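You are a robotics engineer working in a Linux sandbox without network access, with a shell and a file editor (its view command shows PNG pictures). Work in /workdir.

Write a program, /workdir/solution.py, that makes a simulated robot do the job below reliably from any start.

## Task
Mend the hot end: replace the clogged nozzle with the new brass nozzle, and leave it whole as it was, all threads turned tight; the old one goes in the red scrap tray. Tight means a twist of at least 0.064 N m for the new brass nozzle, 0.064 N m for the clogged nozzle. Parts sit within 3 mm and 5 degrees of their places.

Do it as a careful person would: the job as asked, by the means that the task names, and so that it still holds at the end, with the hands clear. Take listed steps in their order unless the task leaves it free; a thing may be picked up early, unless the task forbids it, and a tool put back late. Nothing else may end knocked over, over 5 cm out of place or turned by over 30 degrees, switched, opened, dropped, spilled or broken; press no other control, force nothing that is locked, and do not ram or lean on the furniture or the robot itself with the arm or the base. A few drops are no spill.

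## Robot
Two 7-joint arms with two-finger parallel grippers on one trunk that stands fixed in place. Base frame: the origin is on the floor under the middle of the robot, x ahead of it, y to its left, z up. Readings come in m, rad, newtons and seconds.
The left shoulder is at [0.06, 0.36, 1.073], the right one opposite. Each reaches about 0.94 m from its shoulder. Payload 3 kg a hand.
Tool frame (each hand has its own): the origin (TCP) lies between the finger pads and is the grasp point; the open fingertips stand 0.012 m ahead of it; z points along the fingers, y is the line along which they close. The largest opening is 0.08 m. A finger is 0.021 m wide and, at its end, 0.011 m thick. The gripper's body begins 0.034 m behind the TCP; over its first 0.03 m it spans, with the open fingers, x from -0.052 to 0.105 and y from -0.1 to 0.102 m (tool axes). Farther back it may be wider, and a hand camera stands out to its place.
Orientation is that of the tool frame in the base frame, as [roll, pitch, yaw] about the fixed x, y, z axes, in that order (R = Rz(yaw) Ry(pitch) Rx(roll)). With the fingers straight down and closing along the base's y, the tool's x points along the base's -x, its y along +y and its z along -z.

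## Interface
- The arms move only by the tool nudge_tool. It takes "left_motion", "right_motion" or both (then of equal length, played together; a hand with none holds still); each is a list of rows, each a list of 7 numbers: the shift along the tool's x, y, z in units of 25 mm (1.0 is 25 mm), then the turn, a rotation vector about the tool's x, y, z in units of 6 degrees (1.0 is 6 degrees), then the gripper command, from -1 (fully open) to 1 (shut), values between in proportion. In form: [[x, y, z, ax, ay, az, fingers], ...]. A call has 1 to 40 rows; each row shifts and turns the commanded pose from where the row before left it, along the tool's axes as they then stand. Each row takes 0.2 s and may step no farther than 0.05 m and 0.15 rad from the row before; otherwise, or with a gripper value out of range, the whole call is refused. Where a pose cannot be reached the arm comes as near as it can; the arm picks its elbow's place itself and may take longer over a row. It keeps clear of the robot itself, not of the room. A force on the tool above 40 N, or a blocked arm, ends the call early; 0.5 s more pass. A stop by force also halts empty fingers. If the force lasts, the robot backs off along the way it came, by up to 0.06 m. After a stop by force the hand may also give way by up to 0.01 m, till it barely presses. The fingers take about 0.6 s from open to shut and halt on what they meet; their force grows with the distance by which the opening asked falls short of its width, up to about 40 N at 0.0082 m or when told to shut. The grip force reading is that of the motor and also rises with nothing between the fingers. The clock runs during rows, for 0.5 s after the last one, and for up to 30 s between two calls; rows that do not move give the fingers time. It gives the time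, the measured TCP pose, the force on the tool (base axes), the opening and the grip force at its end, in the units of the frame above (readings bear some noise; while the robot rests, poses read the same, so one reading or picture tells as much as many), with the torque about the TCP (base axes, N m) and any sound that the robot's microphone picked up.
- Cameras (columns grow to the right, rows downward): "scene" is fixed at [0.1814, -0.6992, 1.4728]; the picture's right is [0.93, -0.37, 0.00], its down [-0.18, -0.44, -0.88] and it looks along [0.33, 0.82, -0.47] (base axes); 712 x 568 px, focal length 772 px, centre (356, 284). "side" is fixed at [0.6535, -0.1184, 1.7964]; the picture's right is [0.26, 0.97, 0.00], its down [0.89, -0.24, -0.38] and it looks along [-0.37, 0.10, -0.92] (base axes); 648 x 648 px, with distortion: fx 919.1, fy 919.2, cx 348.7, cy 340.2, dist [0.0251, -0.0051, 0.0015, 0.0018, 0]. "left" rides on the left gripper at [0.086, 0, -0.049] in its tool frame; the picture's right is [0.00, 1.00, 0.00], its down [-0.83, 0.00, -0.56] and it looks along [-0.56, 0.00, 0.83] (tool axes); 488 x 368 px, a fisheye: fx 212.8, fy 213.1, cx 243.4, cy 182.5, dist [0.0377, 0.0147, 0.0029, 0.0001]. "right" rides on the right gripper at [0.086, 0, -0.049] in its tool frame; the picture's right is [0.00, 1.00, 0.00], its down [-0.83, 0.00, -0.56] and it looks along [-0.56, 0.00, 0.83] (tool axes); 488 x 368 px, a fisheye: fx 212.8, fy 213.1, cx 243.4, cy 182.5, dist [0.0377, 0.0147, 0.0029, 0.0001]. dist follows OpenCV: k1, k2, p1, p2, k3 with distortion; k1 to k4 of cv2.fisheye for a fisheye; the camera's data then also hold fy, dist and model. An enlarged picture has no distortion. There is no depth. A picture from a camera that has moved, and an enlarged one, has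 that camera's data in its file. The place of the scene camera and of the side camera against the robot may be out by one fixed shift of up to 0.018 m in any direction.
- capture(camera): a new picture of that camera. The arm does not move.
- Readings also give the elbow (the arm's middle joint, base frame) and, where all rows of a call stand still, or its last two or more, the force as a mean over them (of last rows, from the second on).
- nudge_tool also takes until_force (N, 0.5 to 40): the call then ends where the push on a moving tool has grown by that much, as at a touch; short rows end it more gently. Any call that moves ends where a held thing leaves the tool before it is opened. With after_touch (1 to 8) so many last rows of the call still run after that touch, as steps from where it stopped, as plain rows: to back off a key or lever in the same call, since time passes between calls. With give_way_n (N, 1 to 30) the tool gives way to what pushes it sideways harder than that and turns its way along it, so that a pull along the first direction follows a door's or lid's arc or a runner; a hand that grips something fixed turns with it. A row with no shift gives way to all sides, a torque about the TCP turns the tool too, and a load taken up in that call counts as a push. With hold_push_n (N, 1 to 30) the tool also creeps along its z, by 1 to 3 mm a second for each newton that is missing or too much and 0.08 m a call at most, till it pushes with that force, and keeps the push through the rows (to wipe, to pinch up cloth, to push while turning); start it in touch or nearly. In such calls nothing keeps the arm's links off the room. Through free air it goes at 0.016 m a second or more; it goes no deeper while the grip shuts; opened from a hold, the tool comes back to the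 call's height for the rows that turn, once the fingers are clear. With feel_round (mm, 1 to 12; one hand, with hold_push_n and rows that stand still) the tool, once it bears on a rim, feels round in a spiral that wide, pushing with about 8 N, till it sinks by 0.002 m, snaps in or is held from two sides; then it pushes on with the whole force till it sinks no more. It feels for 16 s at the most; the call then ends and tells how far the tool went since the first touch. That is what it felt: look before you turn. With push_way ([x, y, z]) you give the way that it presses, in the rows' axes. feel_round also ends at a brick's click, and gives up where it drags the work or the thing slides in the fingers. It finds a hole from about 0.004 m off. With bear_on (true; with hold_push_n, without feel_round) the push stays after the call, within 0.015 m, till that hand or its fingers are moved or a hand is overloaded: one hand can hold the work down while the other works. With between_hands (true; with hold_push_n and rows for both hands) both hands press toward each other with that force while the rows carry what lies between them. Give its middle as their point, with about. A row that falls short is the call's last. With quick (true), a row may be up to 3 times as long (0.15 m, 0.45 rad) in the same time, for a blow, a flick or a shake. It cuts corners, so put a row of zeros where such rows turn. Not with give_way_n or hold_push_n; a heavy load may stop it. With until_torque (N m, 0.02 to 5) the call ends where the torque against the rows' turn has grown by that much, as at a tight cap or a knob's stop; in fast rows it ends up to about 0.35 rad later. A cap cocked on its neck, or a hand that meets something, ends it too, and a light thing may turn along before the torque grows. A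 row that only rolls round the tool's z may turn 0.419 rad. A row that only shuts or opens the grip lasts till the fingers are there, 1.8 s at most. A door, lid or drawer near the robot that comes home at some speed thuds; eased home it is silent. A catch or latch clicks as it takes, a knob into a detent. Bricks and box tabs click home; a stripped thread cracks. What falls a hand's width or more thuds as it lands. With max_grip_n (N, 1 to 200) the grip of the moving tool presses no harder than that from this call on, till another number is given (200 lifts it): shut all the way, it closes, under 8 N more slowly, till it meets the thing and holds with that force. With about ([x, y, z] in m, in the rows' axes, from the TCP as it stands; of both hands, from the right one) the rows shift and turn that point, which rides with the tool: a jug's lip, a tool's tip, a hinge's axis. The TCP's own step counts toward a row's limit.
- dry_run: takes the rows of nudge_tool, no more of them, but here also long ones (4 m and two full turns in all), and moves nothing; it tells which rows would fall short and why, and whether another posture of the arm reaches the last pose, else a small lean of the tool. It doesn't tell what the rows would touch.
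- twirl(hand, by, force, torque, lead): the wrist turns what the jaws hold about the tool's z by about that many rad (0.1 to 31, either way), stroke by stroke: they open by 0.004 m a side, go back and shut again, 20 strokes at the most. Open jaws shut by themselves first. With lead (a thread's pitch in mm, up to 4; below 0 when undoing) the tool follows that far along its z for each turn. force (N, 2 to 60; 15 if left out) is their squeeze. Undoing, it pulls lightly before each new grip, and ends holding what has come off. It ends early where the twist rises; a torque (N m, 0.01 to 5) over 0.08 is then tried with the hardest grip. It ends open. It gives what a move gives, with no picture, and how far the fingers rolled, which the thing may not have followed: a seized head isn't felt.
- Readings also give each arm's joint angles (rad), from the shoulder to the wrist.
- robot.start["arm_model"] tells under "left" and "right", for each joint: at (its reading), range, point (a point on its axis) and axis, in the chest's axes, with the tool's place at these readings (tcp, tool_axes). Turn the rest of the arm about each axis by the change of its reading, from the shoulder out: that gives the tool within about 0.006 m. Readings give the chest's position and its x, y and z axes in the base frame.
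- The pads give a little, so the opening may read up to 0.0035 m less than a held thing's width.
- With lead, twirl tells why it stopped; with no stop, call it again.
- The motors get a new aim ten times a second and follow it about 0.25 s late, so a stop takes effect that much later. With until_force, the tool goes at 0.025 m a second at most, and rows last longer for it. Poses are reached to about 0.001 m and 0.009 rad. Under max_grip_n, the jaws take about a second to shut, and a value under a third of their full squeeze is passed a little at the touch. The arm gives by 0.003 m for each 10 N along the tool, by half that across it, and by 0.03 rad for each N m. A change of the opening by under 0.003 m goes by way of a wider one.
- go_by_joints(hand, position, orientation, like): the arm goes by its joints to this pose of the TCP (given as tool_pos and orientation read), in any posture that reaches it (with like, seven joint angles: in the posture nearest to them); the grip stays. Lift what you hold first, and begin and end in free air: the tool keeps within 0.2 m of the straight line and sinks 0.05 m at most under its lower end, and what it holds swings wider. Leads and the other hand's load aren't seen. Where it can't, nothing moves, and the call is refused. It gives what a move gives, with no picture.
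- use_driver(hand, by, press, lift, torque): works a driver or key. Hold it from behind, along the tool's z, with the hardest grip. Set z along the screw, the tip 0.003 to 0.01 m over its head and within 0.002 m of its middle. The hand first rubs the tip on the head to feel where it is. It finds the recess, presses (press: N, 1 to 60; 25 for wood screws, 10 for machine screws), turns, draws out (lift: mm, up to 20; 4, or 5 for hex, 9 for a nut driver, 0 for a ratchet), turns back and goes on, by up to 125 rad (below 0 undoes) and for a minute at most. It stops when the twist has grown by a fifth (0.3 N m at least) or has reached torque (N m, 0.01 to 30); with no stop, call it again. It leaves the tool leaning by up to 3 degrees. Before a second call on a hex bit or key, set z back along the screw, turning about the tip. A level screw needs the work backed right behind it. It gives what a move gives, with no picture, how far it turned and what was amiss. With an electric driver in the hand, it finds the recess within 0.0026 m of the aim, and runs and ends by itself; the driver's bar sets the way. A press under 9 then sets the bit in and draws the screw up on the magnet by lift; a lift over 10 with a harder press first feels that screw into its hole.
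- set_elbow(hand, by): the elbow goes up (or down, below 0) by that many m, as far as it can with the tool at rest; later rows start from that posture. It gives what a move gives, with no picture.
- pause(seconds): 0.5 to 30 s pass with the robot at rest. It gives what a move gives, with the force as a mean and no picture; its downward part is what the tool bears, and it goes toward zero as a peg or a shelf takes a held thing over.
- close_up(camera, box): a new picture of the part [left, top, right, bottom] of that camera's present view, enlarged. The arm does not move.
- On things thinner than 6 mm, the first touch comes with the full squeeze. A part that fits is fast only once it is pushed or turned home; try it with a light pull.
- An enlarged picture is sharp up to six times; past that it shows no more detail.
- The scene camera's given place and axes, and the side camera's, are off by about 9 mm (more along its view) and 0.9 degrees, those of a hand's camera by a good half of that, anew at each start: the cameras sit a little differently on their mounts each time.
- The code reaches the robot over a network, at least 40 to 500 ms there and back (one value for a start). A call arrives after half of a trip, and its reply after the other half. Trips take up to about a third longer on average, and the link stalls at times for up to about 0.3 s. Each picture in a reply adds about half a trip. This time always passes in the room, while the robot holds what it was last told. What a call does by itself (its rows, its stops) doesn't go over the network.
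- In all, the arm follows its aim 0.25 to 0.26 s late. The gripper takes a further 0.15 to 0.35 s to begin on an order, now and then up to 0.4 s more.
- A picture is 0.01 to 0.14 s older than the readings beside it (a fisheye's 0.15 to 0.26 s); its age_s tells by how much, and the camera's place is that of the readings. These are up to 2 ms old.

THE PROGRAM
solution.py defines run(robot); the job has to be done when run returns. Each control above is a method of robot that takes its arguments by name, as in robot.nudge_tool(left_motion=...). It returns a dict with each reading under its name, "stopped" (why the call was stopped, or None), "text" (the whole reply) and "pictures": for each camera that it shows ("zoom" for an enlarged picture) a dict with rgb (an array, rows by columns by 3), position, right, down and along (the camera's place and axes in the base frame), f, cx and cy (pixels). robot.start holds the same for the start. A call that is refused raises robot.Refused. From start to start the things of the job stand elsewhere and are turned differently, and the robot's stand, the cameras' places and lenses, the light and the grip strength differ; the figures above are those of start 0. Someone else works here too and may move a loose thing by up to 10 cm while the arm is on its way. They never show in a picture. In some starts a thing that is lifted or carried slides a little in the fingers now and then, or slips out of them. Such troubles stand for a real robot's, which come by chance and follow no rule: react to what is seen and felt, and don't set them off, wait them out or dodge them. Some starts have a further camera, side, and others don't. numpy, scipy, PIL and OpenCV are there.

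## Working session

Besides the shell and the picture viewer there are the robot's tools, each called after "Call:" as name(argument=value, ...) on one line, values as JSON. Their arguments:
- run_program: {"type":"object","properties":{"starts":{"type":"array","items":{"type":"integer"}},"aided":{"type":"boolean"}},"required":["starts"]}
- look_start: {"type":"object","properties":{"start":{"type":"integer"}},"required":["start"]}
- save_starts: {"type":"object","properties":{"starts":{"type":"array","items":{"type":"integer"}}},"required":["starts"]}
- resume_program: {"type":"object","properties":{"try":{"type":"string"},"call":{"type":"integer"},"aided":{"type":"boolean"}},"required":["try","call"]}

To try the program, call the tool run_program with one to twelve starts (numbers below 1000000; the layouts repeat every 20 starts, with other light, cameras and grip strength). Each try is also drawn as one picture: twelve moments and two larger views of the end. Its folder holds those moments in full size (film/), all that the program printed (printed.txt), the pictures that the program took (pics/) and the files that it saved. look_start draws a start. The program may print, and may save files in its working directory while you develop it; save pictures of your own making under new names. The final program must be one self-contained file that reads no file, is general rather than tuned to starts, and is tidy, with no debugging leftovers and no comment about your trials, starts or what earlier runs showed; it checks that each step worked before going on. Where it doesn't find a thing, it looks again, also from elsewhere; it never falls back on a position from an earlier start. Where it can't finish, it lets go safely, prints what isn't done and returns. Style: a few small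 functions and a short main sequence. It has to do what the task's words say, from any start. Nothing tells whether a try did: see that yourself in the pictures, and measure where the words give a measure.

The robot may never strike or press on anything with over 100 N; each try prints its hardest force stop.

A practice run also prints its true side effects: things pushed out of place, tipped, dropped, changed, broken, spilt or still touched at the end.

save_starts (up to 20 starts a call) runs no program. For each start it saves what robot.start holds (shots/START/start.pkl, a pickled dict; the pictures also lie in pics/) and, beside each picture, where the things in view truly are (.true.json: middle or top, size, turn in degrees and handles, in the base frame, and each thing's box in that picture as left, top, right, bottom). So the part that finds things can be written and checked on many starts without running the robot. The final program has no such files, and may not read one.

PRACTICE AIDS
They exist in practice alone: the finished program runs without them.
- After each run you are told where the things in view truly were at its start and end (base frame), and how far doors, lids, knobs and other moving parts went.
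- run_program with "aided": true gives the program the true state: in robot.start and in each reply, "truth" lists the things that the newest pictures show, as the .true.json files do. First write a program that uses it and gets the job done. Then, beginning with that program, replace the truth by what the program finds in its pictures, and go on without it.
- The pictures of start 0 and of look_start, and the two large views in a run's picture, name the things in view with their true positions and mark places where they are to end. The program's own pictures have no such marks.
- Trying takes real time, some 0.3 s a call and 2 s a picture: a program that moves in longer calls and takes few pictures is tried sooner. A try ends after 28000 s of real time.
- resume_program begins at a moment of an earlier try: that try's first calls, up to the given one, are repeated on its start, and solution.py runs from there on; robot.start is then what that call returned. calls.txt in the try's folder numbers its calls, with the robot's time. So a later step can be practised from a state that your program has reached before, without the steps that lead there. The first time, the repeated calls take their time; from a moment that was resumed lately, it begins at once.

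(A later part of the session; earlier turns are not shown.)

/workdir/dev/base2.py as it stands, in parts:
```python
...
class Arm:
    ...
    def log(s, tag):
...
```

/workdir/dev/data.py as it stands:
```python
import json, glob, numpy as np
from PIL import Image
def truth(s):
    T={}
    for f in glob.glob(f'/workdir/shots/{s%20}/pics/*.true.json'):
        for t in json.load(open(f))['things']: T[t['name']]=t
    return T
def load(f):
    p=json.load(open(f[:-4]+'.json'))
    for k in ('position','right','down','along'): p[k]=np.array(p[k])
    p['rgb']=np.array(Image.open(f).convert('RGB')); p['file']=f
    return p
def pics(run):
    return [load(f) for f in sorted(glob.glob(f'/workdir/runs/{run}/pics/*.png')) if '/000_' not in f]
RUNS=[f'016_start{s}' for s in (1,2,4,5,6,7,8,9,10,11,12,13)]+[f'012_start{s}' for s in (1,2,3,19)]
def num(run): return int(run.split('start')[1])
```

Call:
run_program(starts=[0,12], aided=true)

```text
start 0: the program ran to its end; ended at 27 s after 154 calls; force stops 0; side effects: none; picture: runs/017_start0/film.png
truly, at the start (base frame, m): new brass nozzle middle [0.41, -0.084, 0.913], turned -115.0 degrees; silicone sock middle [0.485, 0.01, 0.972], turned -90.0 degrees; clogged nozzle middle [0.485, 0.01, 0.976], turned -90.0 degrees; scrap top [0.485, -0.14, 0.904], turned -90.0 degrees; nozzle holder middle [0.475, 0.145, 0.907], turned -90.0 degrees; red scrap tray middle [0.485, -0.14, 0.911], turned -90.0 degrees; sanding block middle [0.685, 0.215, 0.914], turned -18.0 degrees; printed box cover middle [0.69, 0.09, 0.907], turned -99.0 degrees
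truly, at the end (base frame, m): new brass nozzle middle [0.41, -0.084, 0.913], turned -115.0 degrees; silicone sock middle [0.485, 0.01, 0.972], turned -90.0 degrees; clogged nozzle middle [0.485, 0.01, 0.976], turned -90.0 degrees; scrap top [0.485, -0.14, 0.904], turned -90.0 degrees; nozzle holder middle [0.475, 0.145, 0.907], turned -90.0 degrees; red scrap tray middle [0.485, -0.14, 0.911], turned -90.0 degrees; printed box cover middle [0.69, 0.09, 0.907], turned -99.0 degrees; sanding block middle [0.685, 0.215, 0.914], turned -18.0 degrees; peeled brim middle [0.785, 0.076, 0.9], turned 40.0 degrees; printed test pin middle [0.82, 0.185, 0.925], turned -90.0 degrees; sponge middle [0.71, 0.325, 0.916]
dict_keys(['stopped', 'text', 'every row is in reach', 'truth', 'pictures']) every row is in reach
0.985  -90 th th ok ok ok ok ok j2 j2 j5 ok ok ok ok ok 
0.985  -60 ok ok ok ok ok ok ok ok ok ok ok ok ok ok ok 
0.985  -35 ok ok ok ok ok ok ok ok ok ok ok ok ok ok ok 
0.985    0 ok ok ok ok ok ok ok ok ok ok ok ok ok ok ok 
0.985   35 ok ok ok ok ok ok ok ok ok ok ok ok ok ok ok 
0.985   60 ok ok ok ok ok ok ok ok ok ok ok ok ok ok ok 
0.985   90 j5 ok ok ok ok ok ok ok th th ok ok ok ok ok 
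0.92  -20 ok ok ok ok ok ok ok ok ok ok ok ok ok ok ok 
0.92    0 ok ok ok ok ok ok ok ok ok ok ok ok ok ok ok 
0.92   35 ok ok ok ok ok ok ok ok ok ok ok ok ok ok ok 
56.346442222595215 26.9

start 12: the program ran to its end; ended at 31 s after 154 calls; force stops 0; side effects: none; picture: runs/017_start12/film.png
truly, at the start (base frame, m): new brass nozzle middle [0.219, 0.017, 0.913], turned -179.0 degrees; silicone sock middle [0.285, -0.04, 0.972], turned -90.0 degrees; clogged nozzle middle [0.285, -0.04, 0.976], turned -90.0 degrees; scrap top [0.368, -0.026, 0.904], turned 74.0 degrees; printed fit gauge middle [0.65, 0.2, 0.914], turned -70.0 degrees; bed glue tin middle [0.67, 0.31, 0.91], turned -114.0 degrees; printed test pin middle [0.62, 0.135, 0.925], turned -90.0 degrees; sponge middle [0.51, 0.275, 0.916]; felt dauber middle [0.685, 0.4, 0.935], turned -90.0 degrees; glue tin lid middle [0.74, 0.25, 0.904], turned -90.0 degrees; sanding block middle [0.485, 0.165, 0.914], turned -18.0 degrees; soaking tub middle [0.76, 0.08, 0.938], turned -90.0 degrees; filament end middle [0.45, 0.335, 0.901], turned -90.0 degrees; spare build plate middle [0.54, 0.44, 0.902], turned -83.0 degrees; sample tray middle [0.71, -0.14, 0.914], turned -90.0 degrees; peeled brim middle [0.585, 0.026, 0.9], turned 40.0 degrees
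truly, at the end (base frame, m): new brass nozzle middle [0.219, 0.017, 0.913], turned -179.0 degrees; silicone sock middle [0.285, -0.04, 0.972], turned -90.0 degrees; clogged nozzle middle [0.285, -0.04, 0.976], turned -90.0 degrees; scrap top [0.368, -0.026, 0.904], turned 74.0 degrees; red scrap tray middle [0.368, -0.026, 0.911], turned 74.0 degrees; nozzle holder middle [0.275, 0.095, 0.907], turned -90.0 degrees; printed box cover middle [0.49, 0.04, 0.907], turned -99.0 degrees; sanding block middle [0.485, 0.165, 0.914], turned -18.0 degrees; peeled brim middle [0.585, 0.026, 0.9], turned 40.0 degrees; printed test pin middle [0.62, 0.135, 0.925], turned -90.0 degrees; sponge middle [0.51, 0.275, 0.916]; filament end middle [0.45, 0.335, 0.901], turned -90.0 degrees
dict_keys(['stopped', 'text', 'every row is in reach', 'truth', 'pictures']) every row is in reach
0.985  -90 ok ok ok ok ok ok ok ok j5 j5 ok ok ok th th 
0.985  -60 ok ok ok ok ok ok ok ok ok ok ok ok ok ok ok 
0.985  -35 ok ok ok ok ok ok ok ok ok ok ok ok ok ok ok 
0.985    0 ok ok ok ok ok ok ok ok ok ok ok ok ok ok ok 
0.985   35 ok ok ok ok ok ok ok ok ok ok ok ok ok ok ok 
0.985   60 ok ok ok ok ok ok ok ok ok ok ok ok ok ok ok 
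0.985   90 ok ok ok th th th th th ok ok ok ok ok ok ok 
0.92  -20 ok ok ok ok ok ok ok ok ok ok ok ok ok ok ok 
0.92    0 ok ok ok ok ok ok ok ok ok ok ok ok ok ok ok 
0.92   35 ok ok ok ok ok ok ok ok ok ok ok ok ok ok ok 
57.81843686103821 30.5
```

```bash
mkdir -p /workdir/src; cd /workdir; cat > dev/core0.py <<'E'
import itertools, json
import cv2
import numpy as np
from scipy.optimize import least_squares
from scipy.spatial.transform import Rotation

UP = np.array([0.0, 0.0, 1.0])

class Pose:
    def __init__(self, p, R=np.eye(3)):
        self.p, self.R = np.array(p, float), R
    def __matmul__(self, other):
        if isinstance(other, Pose):
            return Pose(self @ other.p, self.R @ other.R)
        return np.asarray(other) @ self.R.T + self.p
    def inverse(self):
        return Pose(-self.p @ self.R, self.R.T)
    def shifted(self, by):
        return Pose(self.p + by, self.R)

def turn(axis, angle):
    return Rotation.from_euler(axis, angle).as_matrix()
def fingers_down(yaw, lean=0.0, roll=0.0):
    return turn("z", yaw) @ np.diag([-1.0, 1.0, -1.0]) @ turn("y", lean) @ turn("x", roll)
def yaw_of(R):
    return np.arctan2(-R[0, 1], R[1, 1])
def wrap(angle, middle=0.0):
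    return (angle - middle + np.pi) % (2 * np.pi) - np.pi + middle
def at_height(p, z):
    return np.array([p[0], p[1], z])

class View:
    def __init__(self, picture, mount=np.zeros(6)):
        self.picture, self.rgb = picture, picture["rgb"]
        axes = np.array([picture["right"], picture["down"], picture["along"]]).T
        self.pose = Pose(picture["position"], axes) @ Pose(mount[:3], Rotation.from_rotvec(mount[3:]).as_matrix())
        self.f = np.array([picture["f"], picture.get("fy", picture["f"])])
        self.centre = np.array([picture["cx"], picture["cy"]])
        self.fisheye = [*picture["dist"][::-1], 1] if picture.get("model") == "fisheye" else None
    def project(self, points):
        d = self.pose.inverse() @ points
        if not self.fisheye:
            return self.centre + self.f * d[..., :2] / d[..., 2:]
        r = np.linalg.norm(d[..., :2], axis=-1, keepdims=True) + 1e-12
        angle = np.arctan2(r, d[..., 2:])
        return self.centre + self.f * d[..., :2] / r * angle * np.polyval(self.fisheye, angle ** 2)

CAMERA = Pose([0.086, 0, -0.049], np.array([[0, 1, 0], [-0.8266, 0, -0.5628], [-0.5628, 0, 0.8266]]).T)
class Arm:
    def __init__(self, robot, hand):
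        self.robot, self.hand, self.reading, self.grip = robot, hand, robot.start, -1.0
        self.side = 1 if hand == "left" else -1
        self.shoulder = np.array([0.06, 0.36 * self.side, 1.073])
        self.lens = robot.start["pictures"][hand]
    @property
    def pose(self):
        return Pose(self.reading[self.hand + "_tool_pos"], Rotation.from_euler("xyz", self.reading[self.hand + "_orientation"]).as_matrix())
    @property
    def width(self):
        return self.reading[self.hand + "_gripper_width"]
    def easy_yaw(self, p):
        return np.arctan2(*(p - self.shoulder)[1::-1]) - 0.65 * self.side
    def rows(self, goal, step=0.035):
        start = self.pose
        wrist = self.side * (self.reading[self.hand + "_joint angles"][6] + np.pi / 4)
        yaw0 = wrap(yaw_of(start.R), self.easy_yaw(start.p) + wrist)
        yaw1 = wrap(yaw_of(goal.R), self.easy_yaw(goal.p))
        tilt = turn("z", -yaw0) @ start.R
        bend = Rotation.from_matrix(tilt.T @ turn("z", -yaw1) @ goal.R).as_rotvec()
        n = int(max(np.linalg.norm(goal.p - start.p) / step, (abs(yaw1 - yaw0) + np.linalg.norm(bend)) / 0.13)) + 1
        axes = [turn("z", yaw0 + (yaw1 - yaw0) * t) @ tilt @ Rotation.from_rotvec(bend * t).as_matrix() for t in np.linspace(0, 1, n + 1)]
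        return [[*((goal.p - start.p) @ a / n / 0.025).tolist(), *(Rotation.from_matrix(a.T @ b).as_rotvec() / np.radians(6)).tolist(), self.grip] for a, b in zip(axes, axes[1:])]
    def play(self, rows, **options):
        self.reading = self.robot.nudge_tool(**{self.hand + "_motion": rows}, **options)
        if self.reading['stopped']: print('stopped', self.reading['stopped'], self.pose.p)
    def move(self, goal, **options):
        rows = self.rows(goal)
        for i in range(0, len(rows), 40):
            self.play(rows[i:i + 40], **options)
    def still(self, n=2, **options):
        self.play([[0, 0, 0, 0, 0, 0, self.grip]] * n, **options)
    def open(self, width, **options):
        self.grip = float(1 - width / 0.04)
        self.still(3, **options)
    def settle(self, goal):
        for _ in range(3):
            self.move(goal)
            if np.linalg.norm(self.pose.p - goal.p) < 0.0007: break
    def wide(self):
        r = self.robot.capture(camera=self.hand); self.truth = r['truth']; return r["pictures"][self.hand]
    def zoom(self, point, radius):
        camera = self.pose @ CAMERA
        view = View(dict(self.lens, position=camera.p, right=camera.R[:, 0], down=camera.R[:, 1], along=camera.R[:, 2]))
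        half = int(np.clip(view.f[0] * radius / np.linalg.norm(point - camera.p), 30, 150))
        u, v = np.clip(view.project(point), half, np.array(view.rgb.shape[1::-1]) - half).astype(int).tolist()
        r = self.robot.close_up(camera=self.hand, box=[u - half, v - half, u + half, v + half]); self.truth = r['truth']; return r["pictures"]["zoom"]
E
cat > dev/p13.py <<'E'
TR, INDEX = {}, []
def upd(t):
    for x in t: TR[x['name']] = x
def where(n): return np.array(TR[n]['centre'])
def note(a, tag, name=None):
    upd(a.truth); INDEX.append(dict(tag=tag, name=name, truth=TR.get(name), tool=[a.pose.p.tolist(), a.pose.R.tolist()]))
    json.dump(INDEX, open('index.json', 'w'))
def go(a, goal):
    if a.pose.p[2] < 1.02: a.move(Pose(at_height(a.pose.p, 1.025), a.pose.R))
    a.move(Pose(at_height(goal.p, max(1.025, goal.p[2])), goal.R))
    if goal.p[2] < 1.025: a.move(goal)
def around(a, name, tag, n):
    a.move(Pose(at_height(a.pose.p, 1.12), fingers_down(0))); a.move(Pose(at_height(where(name), 1.14), fingers_down(0))); a.wide(); note(a, tag+'_wide', name)
    P = where(name); m = a.easy_yaw(P); print(tag, TR[name])
    if P[2] < 0.89: return
    for dy in np.linspace(-np.pi, np.pi, n, endpoint=False)+np.pi/n:
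        a.move(Pose(at_height(P, 1.015), fingers_down(m+dy))); a.still(); a.zoom(P, 0.03); note(a, tag, name)
def run(robot):
    upd(robot.start['truth']); S = where('silicone sock'); N = where('new brass nozzle'); rng = np.random.default_rng(int(1e4*abs(N[0]+N[1])))
    hand = 'right' if N[1] < 0.05 else 'left'
    b = Arm(robot, 'right' if hand == 'left' else 'left')
    b.move(Pose(at_height(b.pose.p, 1.3), b.pose.R)); b.move(Pose([0.42, 0.46*b.side, 1.3], fingers_down(0)))
    a = Arm(robot, hand); a.reading = b.reading
    a.move(Pose([0.5, 0.02, 1.22], fingers_down(0))); a.wide(); note(a, 'first', 'silicone sock'); a.zoom(S, 0.04); note(a, 'firstzoom', 'silicone sock')
    m = a.easy_yaw(S)
    for dy, lean, roll, spot in ((0,0,0,(0,0,.1)), (-1.1,0,0,(.05,.06,.06)), (-2.2,0,.3,(0,0,.05)), (-1.1,0,0,(.05,-.06,.06)), (0,.4,0,(0,0,.06)), (1.1,0,-.3,(0,0,.05)), (2.2,0,0,(.04,0,.05)), (1.1,0,0,(-.03,.05,.08)), (-m,0,0,(0,0,.035))):
        R = fingers_down(m+dy, lean, roll); a.move(Pose(S-R@spot, R)); a.still(); a.zoom(S, 0.028); note(a, 'cal', 'silicone sock')
    around(a, 'new brass nozzle', 'stand', 6)
    spots = [S+0.11*np.array([np.cos(t), np.sin(t), 0]) for t in np.arange(-1.6, 1.7, .2)]
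    free = lambda p: min(np.linalg.norm((where(n)-p)[:2])-r for n, r in (('red scrap tray',0.06),('nozzle holder',0.05),('new brass nozzle',0.01)) if n in TR)
    F = max(spots, key=free)
    a.open(0.045); go(a, Pose(S+[0,0,.007], fingers_down(0))); a.zoom(S, 0.028); note(a, 'sockgrasp', 'silicone sock'); a.open(0, max_grip_n=20)
    go(a, Pose(at_height(S, 1.02), fingers_down(0))); a.zoom(a.pose@[0,0,.007], 0.028); note(a, 'sockheld', 'silicone sock')
    lean = rng.choice([1.0, 1.3, 1.3])
    go(a, Pose(at_height(F, 1.0), fingers_down(rng.uniform(-.5,.5)-1.57*a.side, lean))); a.open(0.06); upd(robot.pause(seconds=2)['truth'])
    around(a, 'silicone sock', 'sockfell', 4)
    a.open(0.03); go(a, Pose(at_height(S, 1.0), fingers_down(0))); a.settle(Pose(at_height(S, .9855), fingers_down(0))); a.open(0, max_grip_n=200)
    for i in range(3):
        a.reading = robot.twirl(hand=hand, by=-31, force=25, lead=-1.0)
        if a.width < 0.015: break
    a.grip = 1.0; go(a, Pose(at_height(S, 1.025), fingers_down(0))); a.zoom(a.pose@[0,0,.01], 0.022); note(a, 'oldheld', 'clogged nozzle')
    go(a, Pose(at_height(S+(where('red scrap tray')-S)*rng.uniform(.2,.5), 1.025), fingers_down(0))); a.open(0.03); upd(robot.pause(seconds=3)['truth'])
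    print('dropped old at', a.pose.p); around(a, 'clogged nozzle', 'oldfell', 3)
    N = where('new brass nozzle'); y = np.arctan2(*(S-N)[1::-1])
    go(a, Pose(N+[0,0,.03], fingers_down(y))); a.settle(Pose(N+[0,0,.009], fingers_down(y))); a.zoom(N, .022); note(a, 'newgrasp', 'new brass nozzle'); a.open(0, max_grip_n=25)
    go(a, Pose(at_height(N, 1.025), fingers_down(y))); a.zoom(a.pose@[0,0,.009], 0.022); note(a, 'newheld', 'new brass nozzle')
    a.open(0.03); upd(robot.pause(seconds=3)['truth']); print('dropped new at', a.pose.p); around(a, 'new brass nozzle', 'newfell', 6)
E
cat dev/core0.py dev/p13.py > solution.py
```

```text
(no output)
```

Call:
run_program(starts=[0,9,13,16,18,5], aided=true)

```text
start 0: the program ran to its end; ended at 316 s after 142 calls; force stops 0; side effects: he clogged was dropped, not set down; picture: runs/018_start0/film.png
truly, at the start (base frame, m): new brass nozzle middle [0.41, -0.084, 0.913], turned -115.0 degrees; silicone sock middle [0.485, 0.01, 0.972], turned -90.0 degrees; clogged nozzle middle [0.485, 0.01, 0.976], turned -90.0 degrees; scrap top [0.485, -0.14, 0.904], turned -90.0 degrees; nozzle holder middle [0.475, 0.145, 0.907], turned -90.0 degrees; red scrap tray middle [0.485, -0.14, 0.911], turned -90.0 degrees; sanding block middle [0.685, 0.215, 0.914], turned -18.0 degrees; printed box cover middle [0.69, 0.09, 0.907], turned -99.0 degrees
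truly, at the end (base frame, m): new brass nozzle middle [0.411, -0.084, 0.913], turned -114.0 degrees; silicone sock middle [0.542, -0.038, 0.913], turned 53.0 degrees; clogged nozzle middle [0.485, -0.044, 0.913], turned 76.0 degrees; scrap top [0.485, -0.14, 0.904], turned -90.0 degrees; red scrap tray middle [0.485, -0.14, 0.911], turned -90.0 degrees; nozzle holder middle [0.475, 0.145, 0.907], turned -90.0 degrees; printed box cover middle [0.69, 0.09, 0.907], turned -99.0 degrees; sanding block middle [0.685, 0.215, 0.914], turned -18.0 degrees; peeled brim middle [0.785, 0.076, 0.9], turned 40.0 degrees
stand {'name': 'new brass nozzle', 'centre': [0.41, -0.084, 0.913], 'size': [0.014, 0.014, 0.027], 'yaw': -115.0, 'tilt': 0, 'foot_top_z': [0.9, 0.927]}
sockfell {'name': 'silicone sock', 'centre': [0.542, -0.038, 0.913], 'size': [0.026, 0.026, 0.024], 'yaw': 53.0, 'tilt': 90, 'foot_top_z': [0.9, 0.926]}
dropped old at [ 0.4847 -0.0434  1.0251]
oldfell {'name': 'clogged nozzle', 'centre': [0.485, -0.044, 0.913], 'size': [0.014, 0.014, 0.027], 'yaw': 76.0, 'tilt': 0, 'foot_top_z': [0.9, 0.927]}
dropped new at [ 0.4106 -0.0836  1.0242]
newfell {'name': 'new brass nozzle', 'centre': [0.411, -0.084, 0.913], 'size': [0.014, 0.014, 0.027], 'yaw': -114.0, 'tilt': 0, 'foot_top_z': [0.9, 0.927]}

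start 9: the program ran to its end; ended at 328 s after 142 calls; force stops 0; side effects: he clogged was dropped, not set down; picture: runs/018_start9/film.png
truly, at the start (base frame, m): new brass nozzle middle [0.288, 0.027, 0.913], turned 73.0 degrees; silicone sock middle [0.385, -0.04, 0.972], turned -90.0 degrees; clogged nozzle middle [0.385, -0.04, 0.976], turned -90.0 degrees; scrap top [0.48, -0.052, 0.904], turned -69.0 degrees; sanding block middle [0.585, 0.165, 0.914], turned -18.0 degrees; sponge middle [0.61, 0.275, 0.916]; nozzle holder middle [0.375, 0.095, 0.907], turned -90.0 degrees; printed box cover middle [0.59, 0.04, 0.907], turned -99.0 degrees; printed test pin middle [0.72, 0.135, 0.925], turned -90.0 degrees; red scrap tray middle [0.48, -0.052, 0.911], turned -69.0 degrees; printed fit gauge middle [0.75, 0.2, 0.914], turned -70.0 degrees; peeled brim middle [0.685, 0.026, 0.9], turned 40.0 degrees; spare build plate middle [0.64, 0.44, 0.902], turned -83.0 degrees; bed glue tin middle [0.77, 0.31, 0.91], turned -114.0 degrees
truly, at the end (base frame, m): new brass nozzle middle [0.288, 0.028, 0.913], turned 73.0 degrees; silicone sock middle [0.373, -0.112, 0.912], turned 13.0 degrees; clogged nozzle middle [0.427, -0.06, 0.907], turned -125.0 degrees; scrap top [0.481, -0.052, 0.904], turned -69.0 degrees; nozzle holder middle [0.375, 0.095, 0.907], turned -90.0 degrees; red scrap tray middle [0.481, -0.052, 0.911], turned -69.0 degrees; printed box cover middle [0.59, 0.04, 0.907], turned -99.0 degrees; sanding block middle [0.585, 0.165, 0.914], turned -18.0 degrees; peeled brim middle [0.685, 0.026, 0.9], turned 40.0 degrees; sponge middle [0.61, 0.275, 0.916]
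stand {'name': 'new brass nozzle', 'centre': [0.288, 0.027, 0.913], 'size': [0.014, 0.014, 0.027], 'yaw': 73.0, 'tilt': 0, 'foot_top_z': [0.9, 0.927]}
sockfell {'name': 'silicone sock', 'centre': [0.373, -0.112, 0.912], 'size': [0.026, 0.026, 0.024], 'yaw': 13.0, 'tilt': 180, 'foot_top_z': [0.9, 0.924]}
dropped old at [ 0.4138 -0.0444  1.025 ]
oldfell {'name': 'clogged nozzle', 'centre': [0.427, -0.06, 0.907], 'size': [0.014, 0.014, 0.027], 'yaw': -125.0, 'tilt': 90, 'foot_top_z': [0.897, 0.917]}
dropped new at [0.2884 0.0271 1.0257]
newfell {'name': 'new brass nozzle', 'centre': [0.288, 0.028, 0.913], 'size': [0.014, 0.014, 0.027], 'yaw': 73.0, 'tilt': 0, 'foot_top_z': [0.9, 0.927]}

start 13: the program ran to its end; ended at 313 s after 142 calls; force stops 1, the hardest at 40 N; side effects: he clogged was dropped, not set down; picture: runs/018_start13/film.png
truly, at the start (base frame, m): new brass nozzle middle [0.425, -0.107, 0.913], turned -151.0 degrees; silicone sock middle [0.335, -0.09, 0.972], turned -90.0 degrees; clogged nozzle middle [0.335, -0.09, 0.976], turned -90.0 degrees; scrap top [0.412, 0.012, 0.904], turned 100.0 degrees; printed test pin middle [0.67, 0.085, 0.925], turned -90.0 degrees; sanding block middle [0.535, 0.115, 0.914], turned -18.0 degrees; sponge middle [0.56, 0.225, 0.916]; printed fit gauge middle [0.7, 0.15, 0.914], turned -70.0 degrees; printed box cover middle [0.54, -0.01, 0.907], turned -99.0 degrees; peeled brim middle [0.635, -0.024, 0.9], turned 40.0 degrees; bed glue tin middle [0.72, 0.26, 0.91], turned -114.0 degrees; red scrap tray middle [0.412, 0.012, 0.911], turned 100.0 degrees; soaking tub middle [0.81, 0.03, 0.938], turned -90.0 degrees; filament end middle [0.499, 0.285, 0.901], turned -90.0 degrees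; glue tin lid middle [0.79, 0.2, 0.904], turned -90.0 degrees; felt dauber middle [0.735, 0.35, 0.935], turned -90.0 degrees
truly, at the end (base frame, m): new brass nozzle middle [0.438, -0.091, 0.907], turned 141.0 degrees; silicone sock middle [0.337, -0.15, 0.913], turned 83.0 degrees; clogged nozzle middle [0.361, -0.054, 0.919], turned 75.0 degrees; scrap top [0.412, 0.012, 0.904], turned 100.0 degrees; red scrap tray middle [0.412, 0.012, 0.911], turned 100.0 degrees; printed box cover middle [0.54, -0.01, 0.907], turned -99.0 degrees; nozzle holder middle [0.325, 0.045, 0.907], turned -90.0 degrees; peeled brim middle [0.635, -0.024, 0.9], turned 40.0 degrees; sanding block middle [0.535, 0.115, 0.914], turned -18.0 degrees; printed test pin middle [0.67, 0.085, 0.925], turned -90.0 degrees; sponge middle [0.56, 0.225, 0.916]; sample tray middle [0.76, -0.19, 0.914], turned -90.0 degrees; printed fit gauge middle [0.7, 0.15, 0.914], turned -70.0 degrees; filament end middle [0.499, 0.285, 0.901], turned -90.0 degrees; soaking tub middle [0.81, 0.03, 0.938], turned -90.0 degrees; spare build plate middle [0.59, 0.39, 0.902], turned -83.0 degrees
stand {'name': 'new brass nozzle', 'centre': [0.425, -0.107, 0.913], 'size': [0.014, 0.014, 0.027], 'yaw': -151.0, 'tilt': 0, 'foot_top_z': [0.9, 0.927]}
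stopped stopped in row 1 (right hand): the force on the tool passed its limit at 40 N (the readings are from after the stop); the commanded pose is now the measured one [ 0.3326 -0.2     1.0146]
sockfell {'name': 'silicone sock', 'centre': [0.337, -0.15, 0.913], 'size': [0.026, 0.026, 0.024], 'yaw': 83.0, 'tilt': 90, 'foot_top_z': [0.9, 0.926]}
dropped old at [ 0.361  -0.054   1.0257]
oldfell {'name': 'clogged nozzle', 'centre': [0.361, -0.054, 0.919], 'size': [0.014, 0.014, 0.027], 'yaw': 75.0, 'tilt': 0, 'foot_top_z': [0.906, 0.933]}
dropped new at [ 0.4261 -0.1069  1.0248]
newfell {'name': 'new brass nozzle', 'centre': [0.438, -0.091, 0.907], 'size': [0.014, 0.014, 0.027], 'yaw': 141.0, 'tilt': 90, 'foot_top_z': [0.898, 0.916]}

start 16: the program ran to its end; ended at 339 s after 132 calls; force stops 0; side effects: he clogged on the floor; picture: runs/018_start16/film.png
truly, at the start (base frame, m): new brass nozzle middle [0.534, 0.048, 0.913], turned -37.0 degrees; silicone sock middle [0.485, -0.04, 0.972], turned -90.0 degrees; clogged nozzle middle [0.485, -0.04, 0.976], turned -90.0 degrees; scrap top [0.554, -0.1, 0.904], turned -108.0 degrees; nozzle holder middle [0.475, 0.095, 0.907], turned -90.0 degrees; sanding block middle [0.685, 0.165, 0.914], turned -18.0 degrees; red scrap tray middle [0.554, -0.1, 0.911], turned -108.0 degrees; printed box cover middle [0.69, 0.04, 0.907], turned -99.0 degrees; sponge middle [0.71, 0.275, 0.916]; filament end middle [0.65, 0.335, 0.901], turned -90.0 degrees; printed test pin middle [0.82, 0.135, 0.925], turned -90.0 degrees; peeled brim middle [0.785, 0.026, 0.9], turned 40.0 degrees; sample tray middle [0.91, -0.14, 0.914], turned -90.0 degrees; printed fit gauge middle [0.85, 0.2, 0.914], turned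 -70.0 degrees
truly, at the end (base frame, m): new brass nozzle middle [0.514, 0.056, 0.907], turned -107.0 degrees; silicone sock middle [0.587, 0.012, 0.913], turned 0.0 degrees; clogged nozzle middle [0.232, -0.154, 0.007], turned -87.0 degrees; scrap top [0.554, -0.1, 0.904], turned -108.0 degrees; nozzle holder middle [0.475, 0.095, 0.907], turned -90.0 degrees; red scrap tray middle [0.554, -0.1, 0.911], turned -108.0 degrees; printed box cover middle [0.69, 0.04, 0.907], turned -99.0 degrees; sanding block middle [0.685, 0.165, 0.914], turned -18.0 degrees; peeled brim middle [0.785, 0.026, 0.9], turned 40.0 degrees; sponge middle [0.71, 0.275, 0.916]; printed test pin middle [0.82, 0.135, 0.925], turned -90.0 degrees; printed fit gauge middle [0.85, 0.2, 0.914], turned -70.0 degrees; bed glue tin middle [0.87, 0.31, 0.91], turned -114.0 degrees
stand {'name': 'new brass nozzle', 'centre': [0.534, 0.048, 0.913], 'size': [0.014, 0.014, 0.027], 'yaw': -37.0, 'tilt': 0, 'foot_top_z': [0.9, 0.927]}
sockfell {'name': 'silicone sock', 'centre': [0.587, 0.012, 0.913], 'size': [0.026, 0.026, 0.024], 'yaw': 0.0, 'tilt': 90, 'foot_top_z': [0.9, 0.926]}
dropped old at [ 0.5192 -0.0685  1.0243]
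oldfell {'name': 'clogged nozzle', 'centre': [0.232, -0.154, 0.007], 'size': [0.014, 0.014, 0.027], 'yaw': -87.0, 'tilt': 90, 'foot_top_z': [-0.003, 0.017]}
dropped new at [0.5343 0.0478 1.024 ]
newfell {'name': 'new brass nozzle', 'centre': [0.514, 0.056, 0.907], 'size': [0.014, 0.014, 0.027], 'yaw': -107.0, 'tilt': 90, 'foot_top_z': [0.899, 0.915]}

start 18: the program ran to its end; ended at 349 s after 145 calls; force stops 0; side effects: he clogged was dropped, not set down; picture: runs/018_start18/film.png
truly, at the start (base frame, m): new brass nozzle middle [0.459, 0.128, 0.913], turned 4.0 degrees; silicone sock middle [0.385, 0.06, 0.972], turned -90.0 degrees; clogged nozzle middle [0.385, 0.06, 0.976], turned -90.0 degrees; scrap top [0.471, 0.011, 0.904], turned 47.0 degrees; sanding block middle [0.585, 0.265, 0.914], turned -18.0 degrees; sponge middle [0.61, 0.375, 0.916]; nozzle holder middle [0.375, 0.195, 0.907], turned -90.0 degrees; filament end middle [0.55, 0.435, 0.901], turned -90.0 degrees; printed box cover middle [0.59, 0.14, 0.907], turned -99.0 degrees; sample tray middle [0.81, -0.04, 0.914], turned -90.0 degrees; red scrap tray middle [0.471, 0.011, 0.911], turned 47.0 degrees; printed test pin middle [0.72, 0.235, 0.925], turned -90.0 degrees; printed fit gauge middle [0.75, 0.3, 0.914], turned -70.0 degrees; spare build plate middle [0.64, 0.54, 0.902], turned -83.0 degrees; sample gear middle [0.91, -0.09, 0.91], turned -90.0 degrees; peeled brim middle [0.685, 0.126, 0.9], turned 40.0 degrees
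truly, at the end (base frame, m): new brass nozzle middle [0.46, 0.129, 0.913], turned 4.0 degrees; silicone sock middle [0.418, -0.126, 0.912], turned -155.0 degrees; clogged nozzle middle [0.422, 0.026, 0.909], turned -81.0 degrees; scrap top [0.471, 0.011, 0.904], turned 48.0 degrees; nozzle holder middle [0.375, 0.195, 0.907], turned -90.0 degrees; red scrap tray middle [0.471, 0.011, 0.911], turned 48.0 degrees; printed box cover middle [0.59, 0.14, 0.907], turned -99.0 degrees; sanding block middle [0.585, 0.265, 0.914], turned -18.0 degrees; peeled brim middle [0.685, 0.126, 0.9], turned 40.0 degrees; printed test pin middle [0.72, 0.235, 0.925], turned -90.0 degrees; sponge middle [0.61, 0.375, 0.916]; filament end middle [0.55, 0.435, 0.901], turned -90.0 degrees; printed fit gauge middle [0.75, 0.3, 0.914], turned -70.0 degrees; sample tray middle [0.81, -0.04, 0.914], turned -90.0 degrees; soaking tub middle [0.86, 0.18, 0.938], turned -90.0 degrees; bed glue tin middle [0.77, 0.41, 0.91], turned -114.0 degrees
stand {'name': 'new brass nozzle', 'centre': [0.459, 0.128, 0.913], 'size': [0.014, 0.014, 0.027], 'yaw': 4.0, 'tilt': 0, 'foot_top_z': [0.9, 0.927]}
sockfell {'name': 'silicone sock', 'centre': [0.418, -0.126, 0.912], 'size': [0.026, 0.026, 0.024], 'yaw': -155.0, 'tilt': 0, 'foot_top_z': [0.9, 0.924]}
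dropped old at [0.4255 0.036  1.0238]
oldfell {'name': 'clogged nozzle', 'centre': [0.422, 0.026, 0.909], 'size': [0.014, 0.014, 0.027], 'yaw': -81.0, 'tilt': 58, 'foot_top_z': [0.894, 0.924]}
dropped new at [0.4595 0.1279 1.0256]
newfell {'name': 'new brass nozzle', 'centre': [0.46, 0.129, 0.913], 'size': [0.014, 0.014, 0.027], 'yaw': 4.0, 'tilt': 0, 'foot_top_z': [0.9, 0.927]}

start 5: the program ran to its end; ended at 334 s after 144 calls; force stops 0; side effects: he clogged was dropped, not set down; picture: runs/018_start5/film.png
truly, at the start (base frame, m): new brass nozzle middle [0.522, 0.294, 0.913], turned -108.0 degrees; silicone sock middle [0.435, 0.11, 0.972], turned -90.0 degrees; clogged nozzle middle [0.435, 0.11, 0.976], turned -90.0 degrees; scrap top [0.435, -0.04, 0.904], turned -90.0 degrees; red scrap tray middle [0.435, -0.04, 0.911], turned -90.0 degrees; sponge middle [0.66, 0.425, 0.916]; sanding block middle [0.635, 0.315, 0.914], turned -18.0 degrees; nozzle holder middle [0.425, 0.245, 0.907], turned -90.0 degrees; spare build plate middle [0.69, 0.59, 0.902], turned -83.0 degrees; printed box cover middle [0.64, 0.19, 0.907], turned -99.0 degrees
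truly, at the end (base frame, m): new brass nozzle middle [0.504, 0.278, 0.909], turned -2.0 degrees; silicone sock middle [0.52, 0.029, 0.912], turned 162.0 degrees; clogged nozzle middle [0.416, 0.03, 0.907], turned -64.0 degrees; scrap top [0.435, -0.04, 0.904], turned -90.0 degrees; nozzle holder middle [0.425, 0.245, 0.907], turned -90.0 degrees; sanding block middle [0.635, 0.315, 0.914], turned -18.0 degrees; printed box cover middle [0.64, 0.19, 0.907], turned -99.0 degrees; sponge middle [0.66, 0.425, 0.916]; peeled brim middle [0.735, 0.176, 0.9], turned 40.0 degrees; printed test pin middle [0.77, 0.285, 0.925], turned -90.0 degrees; printed fit gauge middle [0.8, 0.35, 0.914], turned -70.0 degrees; red scrap tray middle [0.435, -0.04, 0.911], turned -90.0 degrees; bed glue tin middle [0.82, 0.46, 0.91], turned -114.0 degrees; spare build plate middle [0.69, 0.59, 0.902], turned -83.0 degrees; soaking tub middle [0.91, 0.23, 0.938], turned -90.0 degrees; glue tin lid middle [0.89, 0.4, 0.904], turned -90.0 degrees
stand {'name': 'new brass nozzle', 'centre': [0.522, 0.294, 0.913], 'size': [0.014, 0.014, 0.027], 'yaw': -108.0, 'tilt': 0, 'foot_top_z': [0.9, 0.927]}
sockfell {'name': 'silicone sock', 'centre': [0.52, 0.029, 0.912], 'size': [0.026, 0.026, 0.024], 'yaw': 162.0, 'tilt': 0, 'foot_top_z': [0.9, 0.924]}
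dropped old at [0.4347 0.0399 1.0233]
oldfell {'name': 'clogged nozzle', 'centre': [0.416, 0.03, 0.907], 'size': [0.014, 0.014, 0.027], 'yaw': -64.0, 'tilt': 90, 'foot_top_z': [0.897, 0.917]}
dropped new at [0.5219 0.2942 1.025 ]
newfell {'name': 'new brass nozzle', 'centre': [0.504, 0.278, 0.909], 'size': [0.014, 0.014, 0.027], 'yaw': -2.0, 'tilt': 128, 'foot_top_z': [0.893, 0.925]}
```

```bash
cd /workdir/dev; cat >> data.py <<'E'
def tagged(run):
    ps=pics(run); ix=json.load(open(f'/workdir/runs/{run}/index.json'))
    for p,i in zip(ps,ix): p.update(i); p['run']=run
    return ps
RUNS2=[f'018_start{s}' for s in (0,9,13,16,18,5)]
def sheet(ims, cols, size, out='/workdir/m.png'):
    import cv2
    ims=[cv2.resize(i,(size,int(size*i.shape[0]/i.shape[1])),interpolation=cv2.INTER_AREA) for i in ims]
    ims=[i if i.ndim==3 else np.repeat(i[...,None],3,2) for i in ims]
    h=max(i.shape[0] for i in ims)
    W=np.zeros((h*((len(ims)+cols-1)//cols),size*cols,3),np.uint8)
    for k,i in enumerate(ims): W[k//cols*h:k//cols*h+i.shape[0],k%cols*size:(k%cols+1)*size]=i
    Image.fromarray(W).save(out)
E
cat > t3.py <<'E'
from data import *
ims=[]
for run in RUNS2:
    ps=tagged(run)
    a=[p['rgb'] for p in ps if p['tag']=='sockfell']; b=[p['rgb'] for p in ps if p['tag'] in('oldfell','oldheld')]
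    ims+=a+(b+[a[0]*0]*4)[:4]
sheet(ims,8,230)
E
python3 t3.py
```

```text
(no output)
```

View /workdir/m.png

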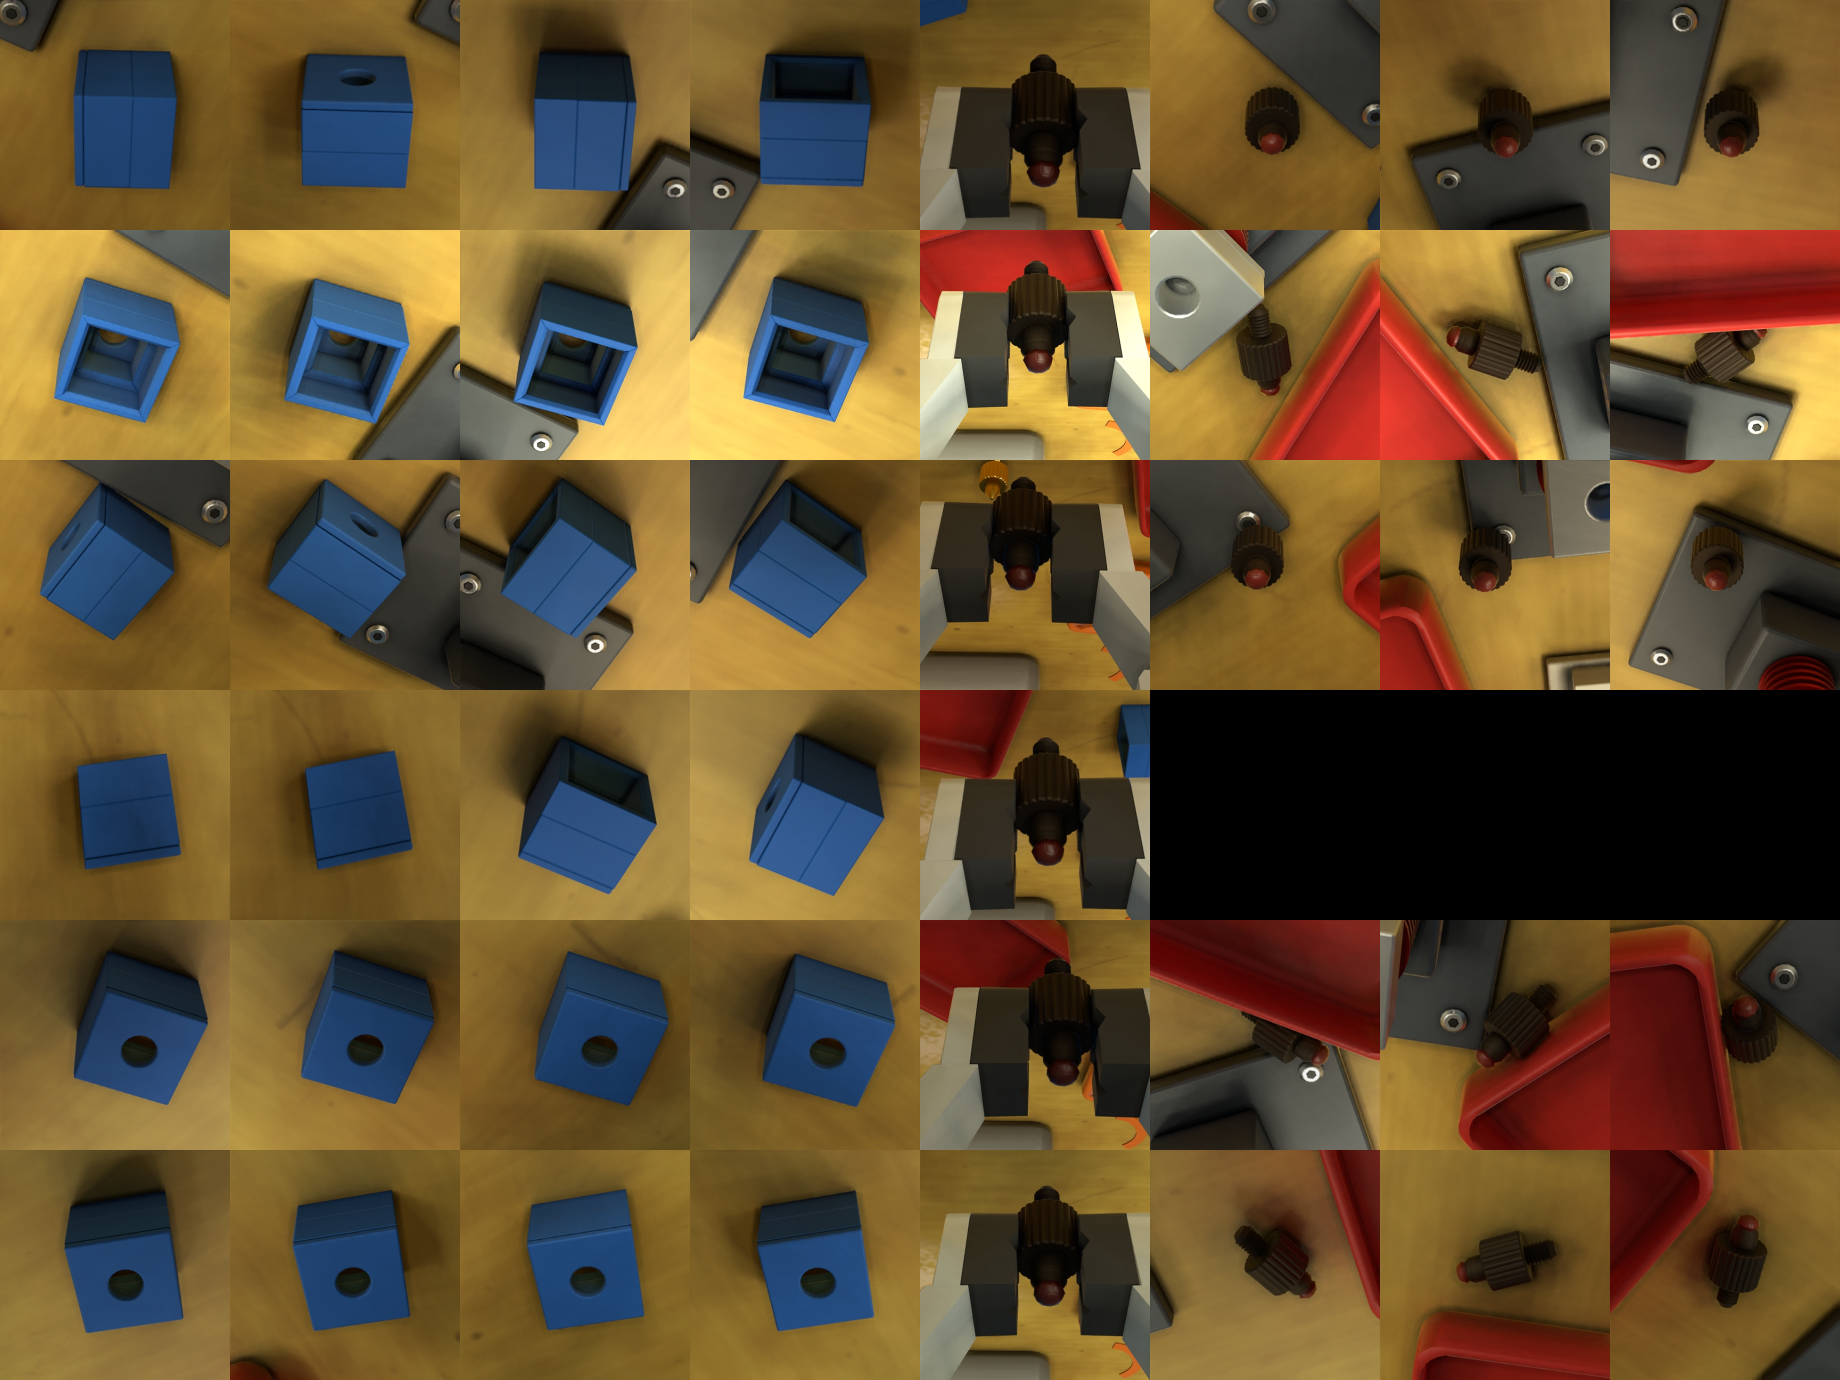

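```bash
cd /workdir/dev; cat > t4.py <<'E'
from data import *
import cv2
from core0 import *
ims=[]
def cue(im):
    L=np.log(cv2.GaussianBlur(im.astype(np.float32),(0,0),1.0)+6); a=L[...,1]-L[...,2]
    wood=(a>.5)&(L[...,0]-L[...,1]>.1)&(L[...,0]-L[...,1]<.4)
    return np.clip(100+(a-np.median(a[wood]))*250,0,255).astype(np.uint8)
for run,tag in ((0,'stand'),(1,'stand'),(2,'newfell'),(3,'newfell'),(5,'newfell')):
    ps=tagged(RUNS2[run])
    a=[p['rgb'][94:394,94:394] for p in ps if p['tag']==tag]+[p['rgb'][30:458,30:458] for p in ps if p['tag'] in('newgrasp','newheld')]
    ims+=a+[cue(i) for i in a]
sheet(ims,8,170)
for p in tagged(RUNS2[3]):
    if 'sockfell' in p['tag']: print(np.round(p['tool'][0],3), np.round(np.array(p['tool'][1])[:,2],2), round(yaw_of(np.array(p['tool'][1])),2))
E
python3 t4.py
```

```text
[0.585 0.002 1.013] [-0.1  -0.91 -0.4 ] 1.46
[5.840e-01 1.000e-03 1.013e+00] [-0.1  -0.91 -0.4 ] 1.46
[0.583 0.    1.013] [-0.15 -0.87 -0.47] 1.41
[0.587 0.011 1.015] [ 0.01 -0.   -1.  ] 2.05
[0.587 0.012 1.015] [-0.  0. -1.] -2.67
```

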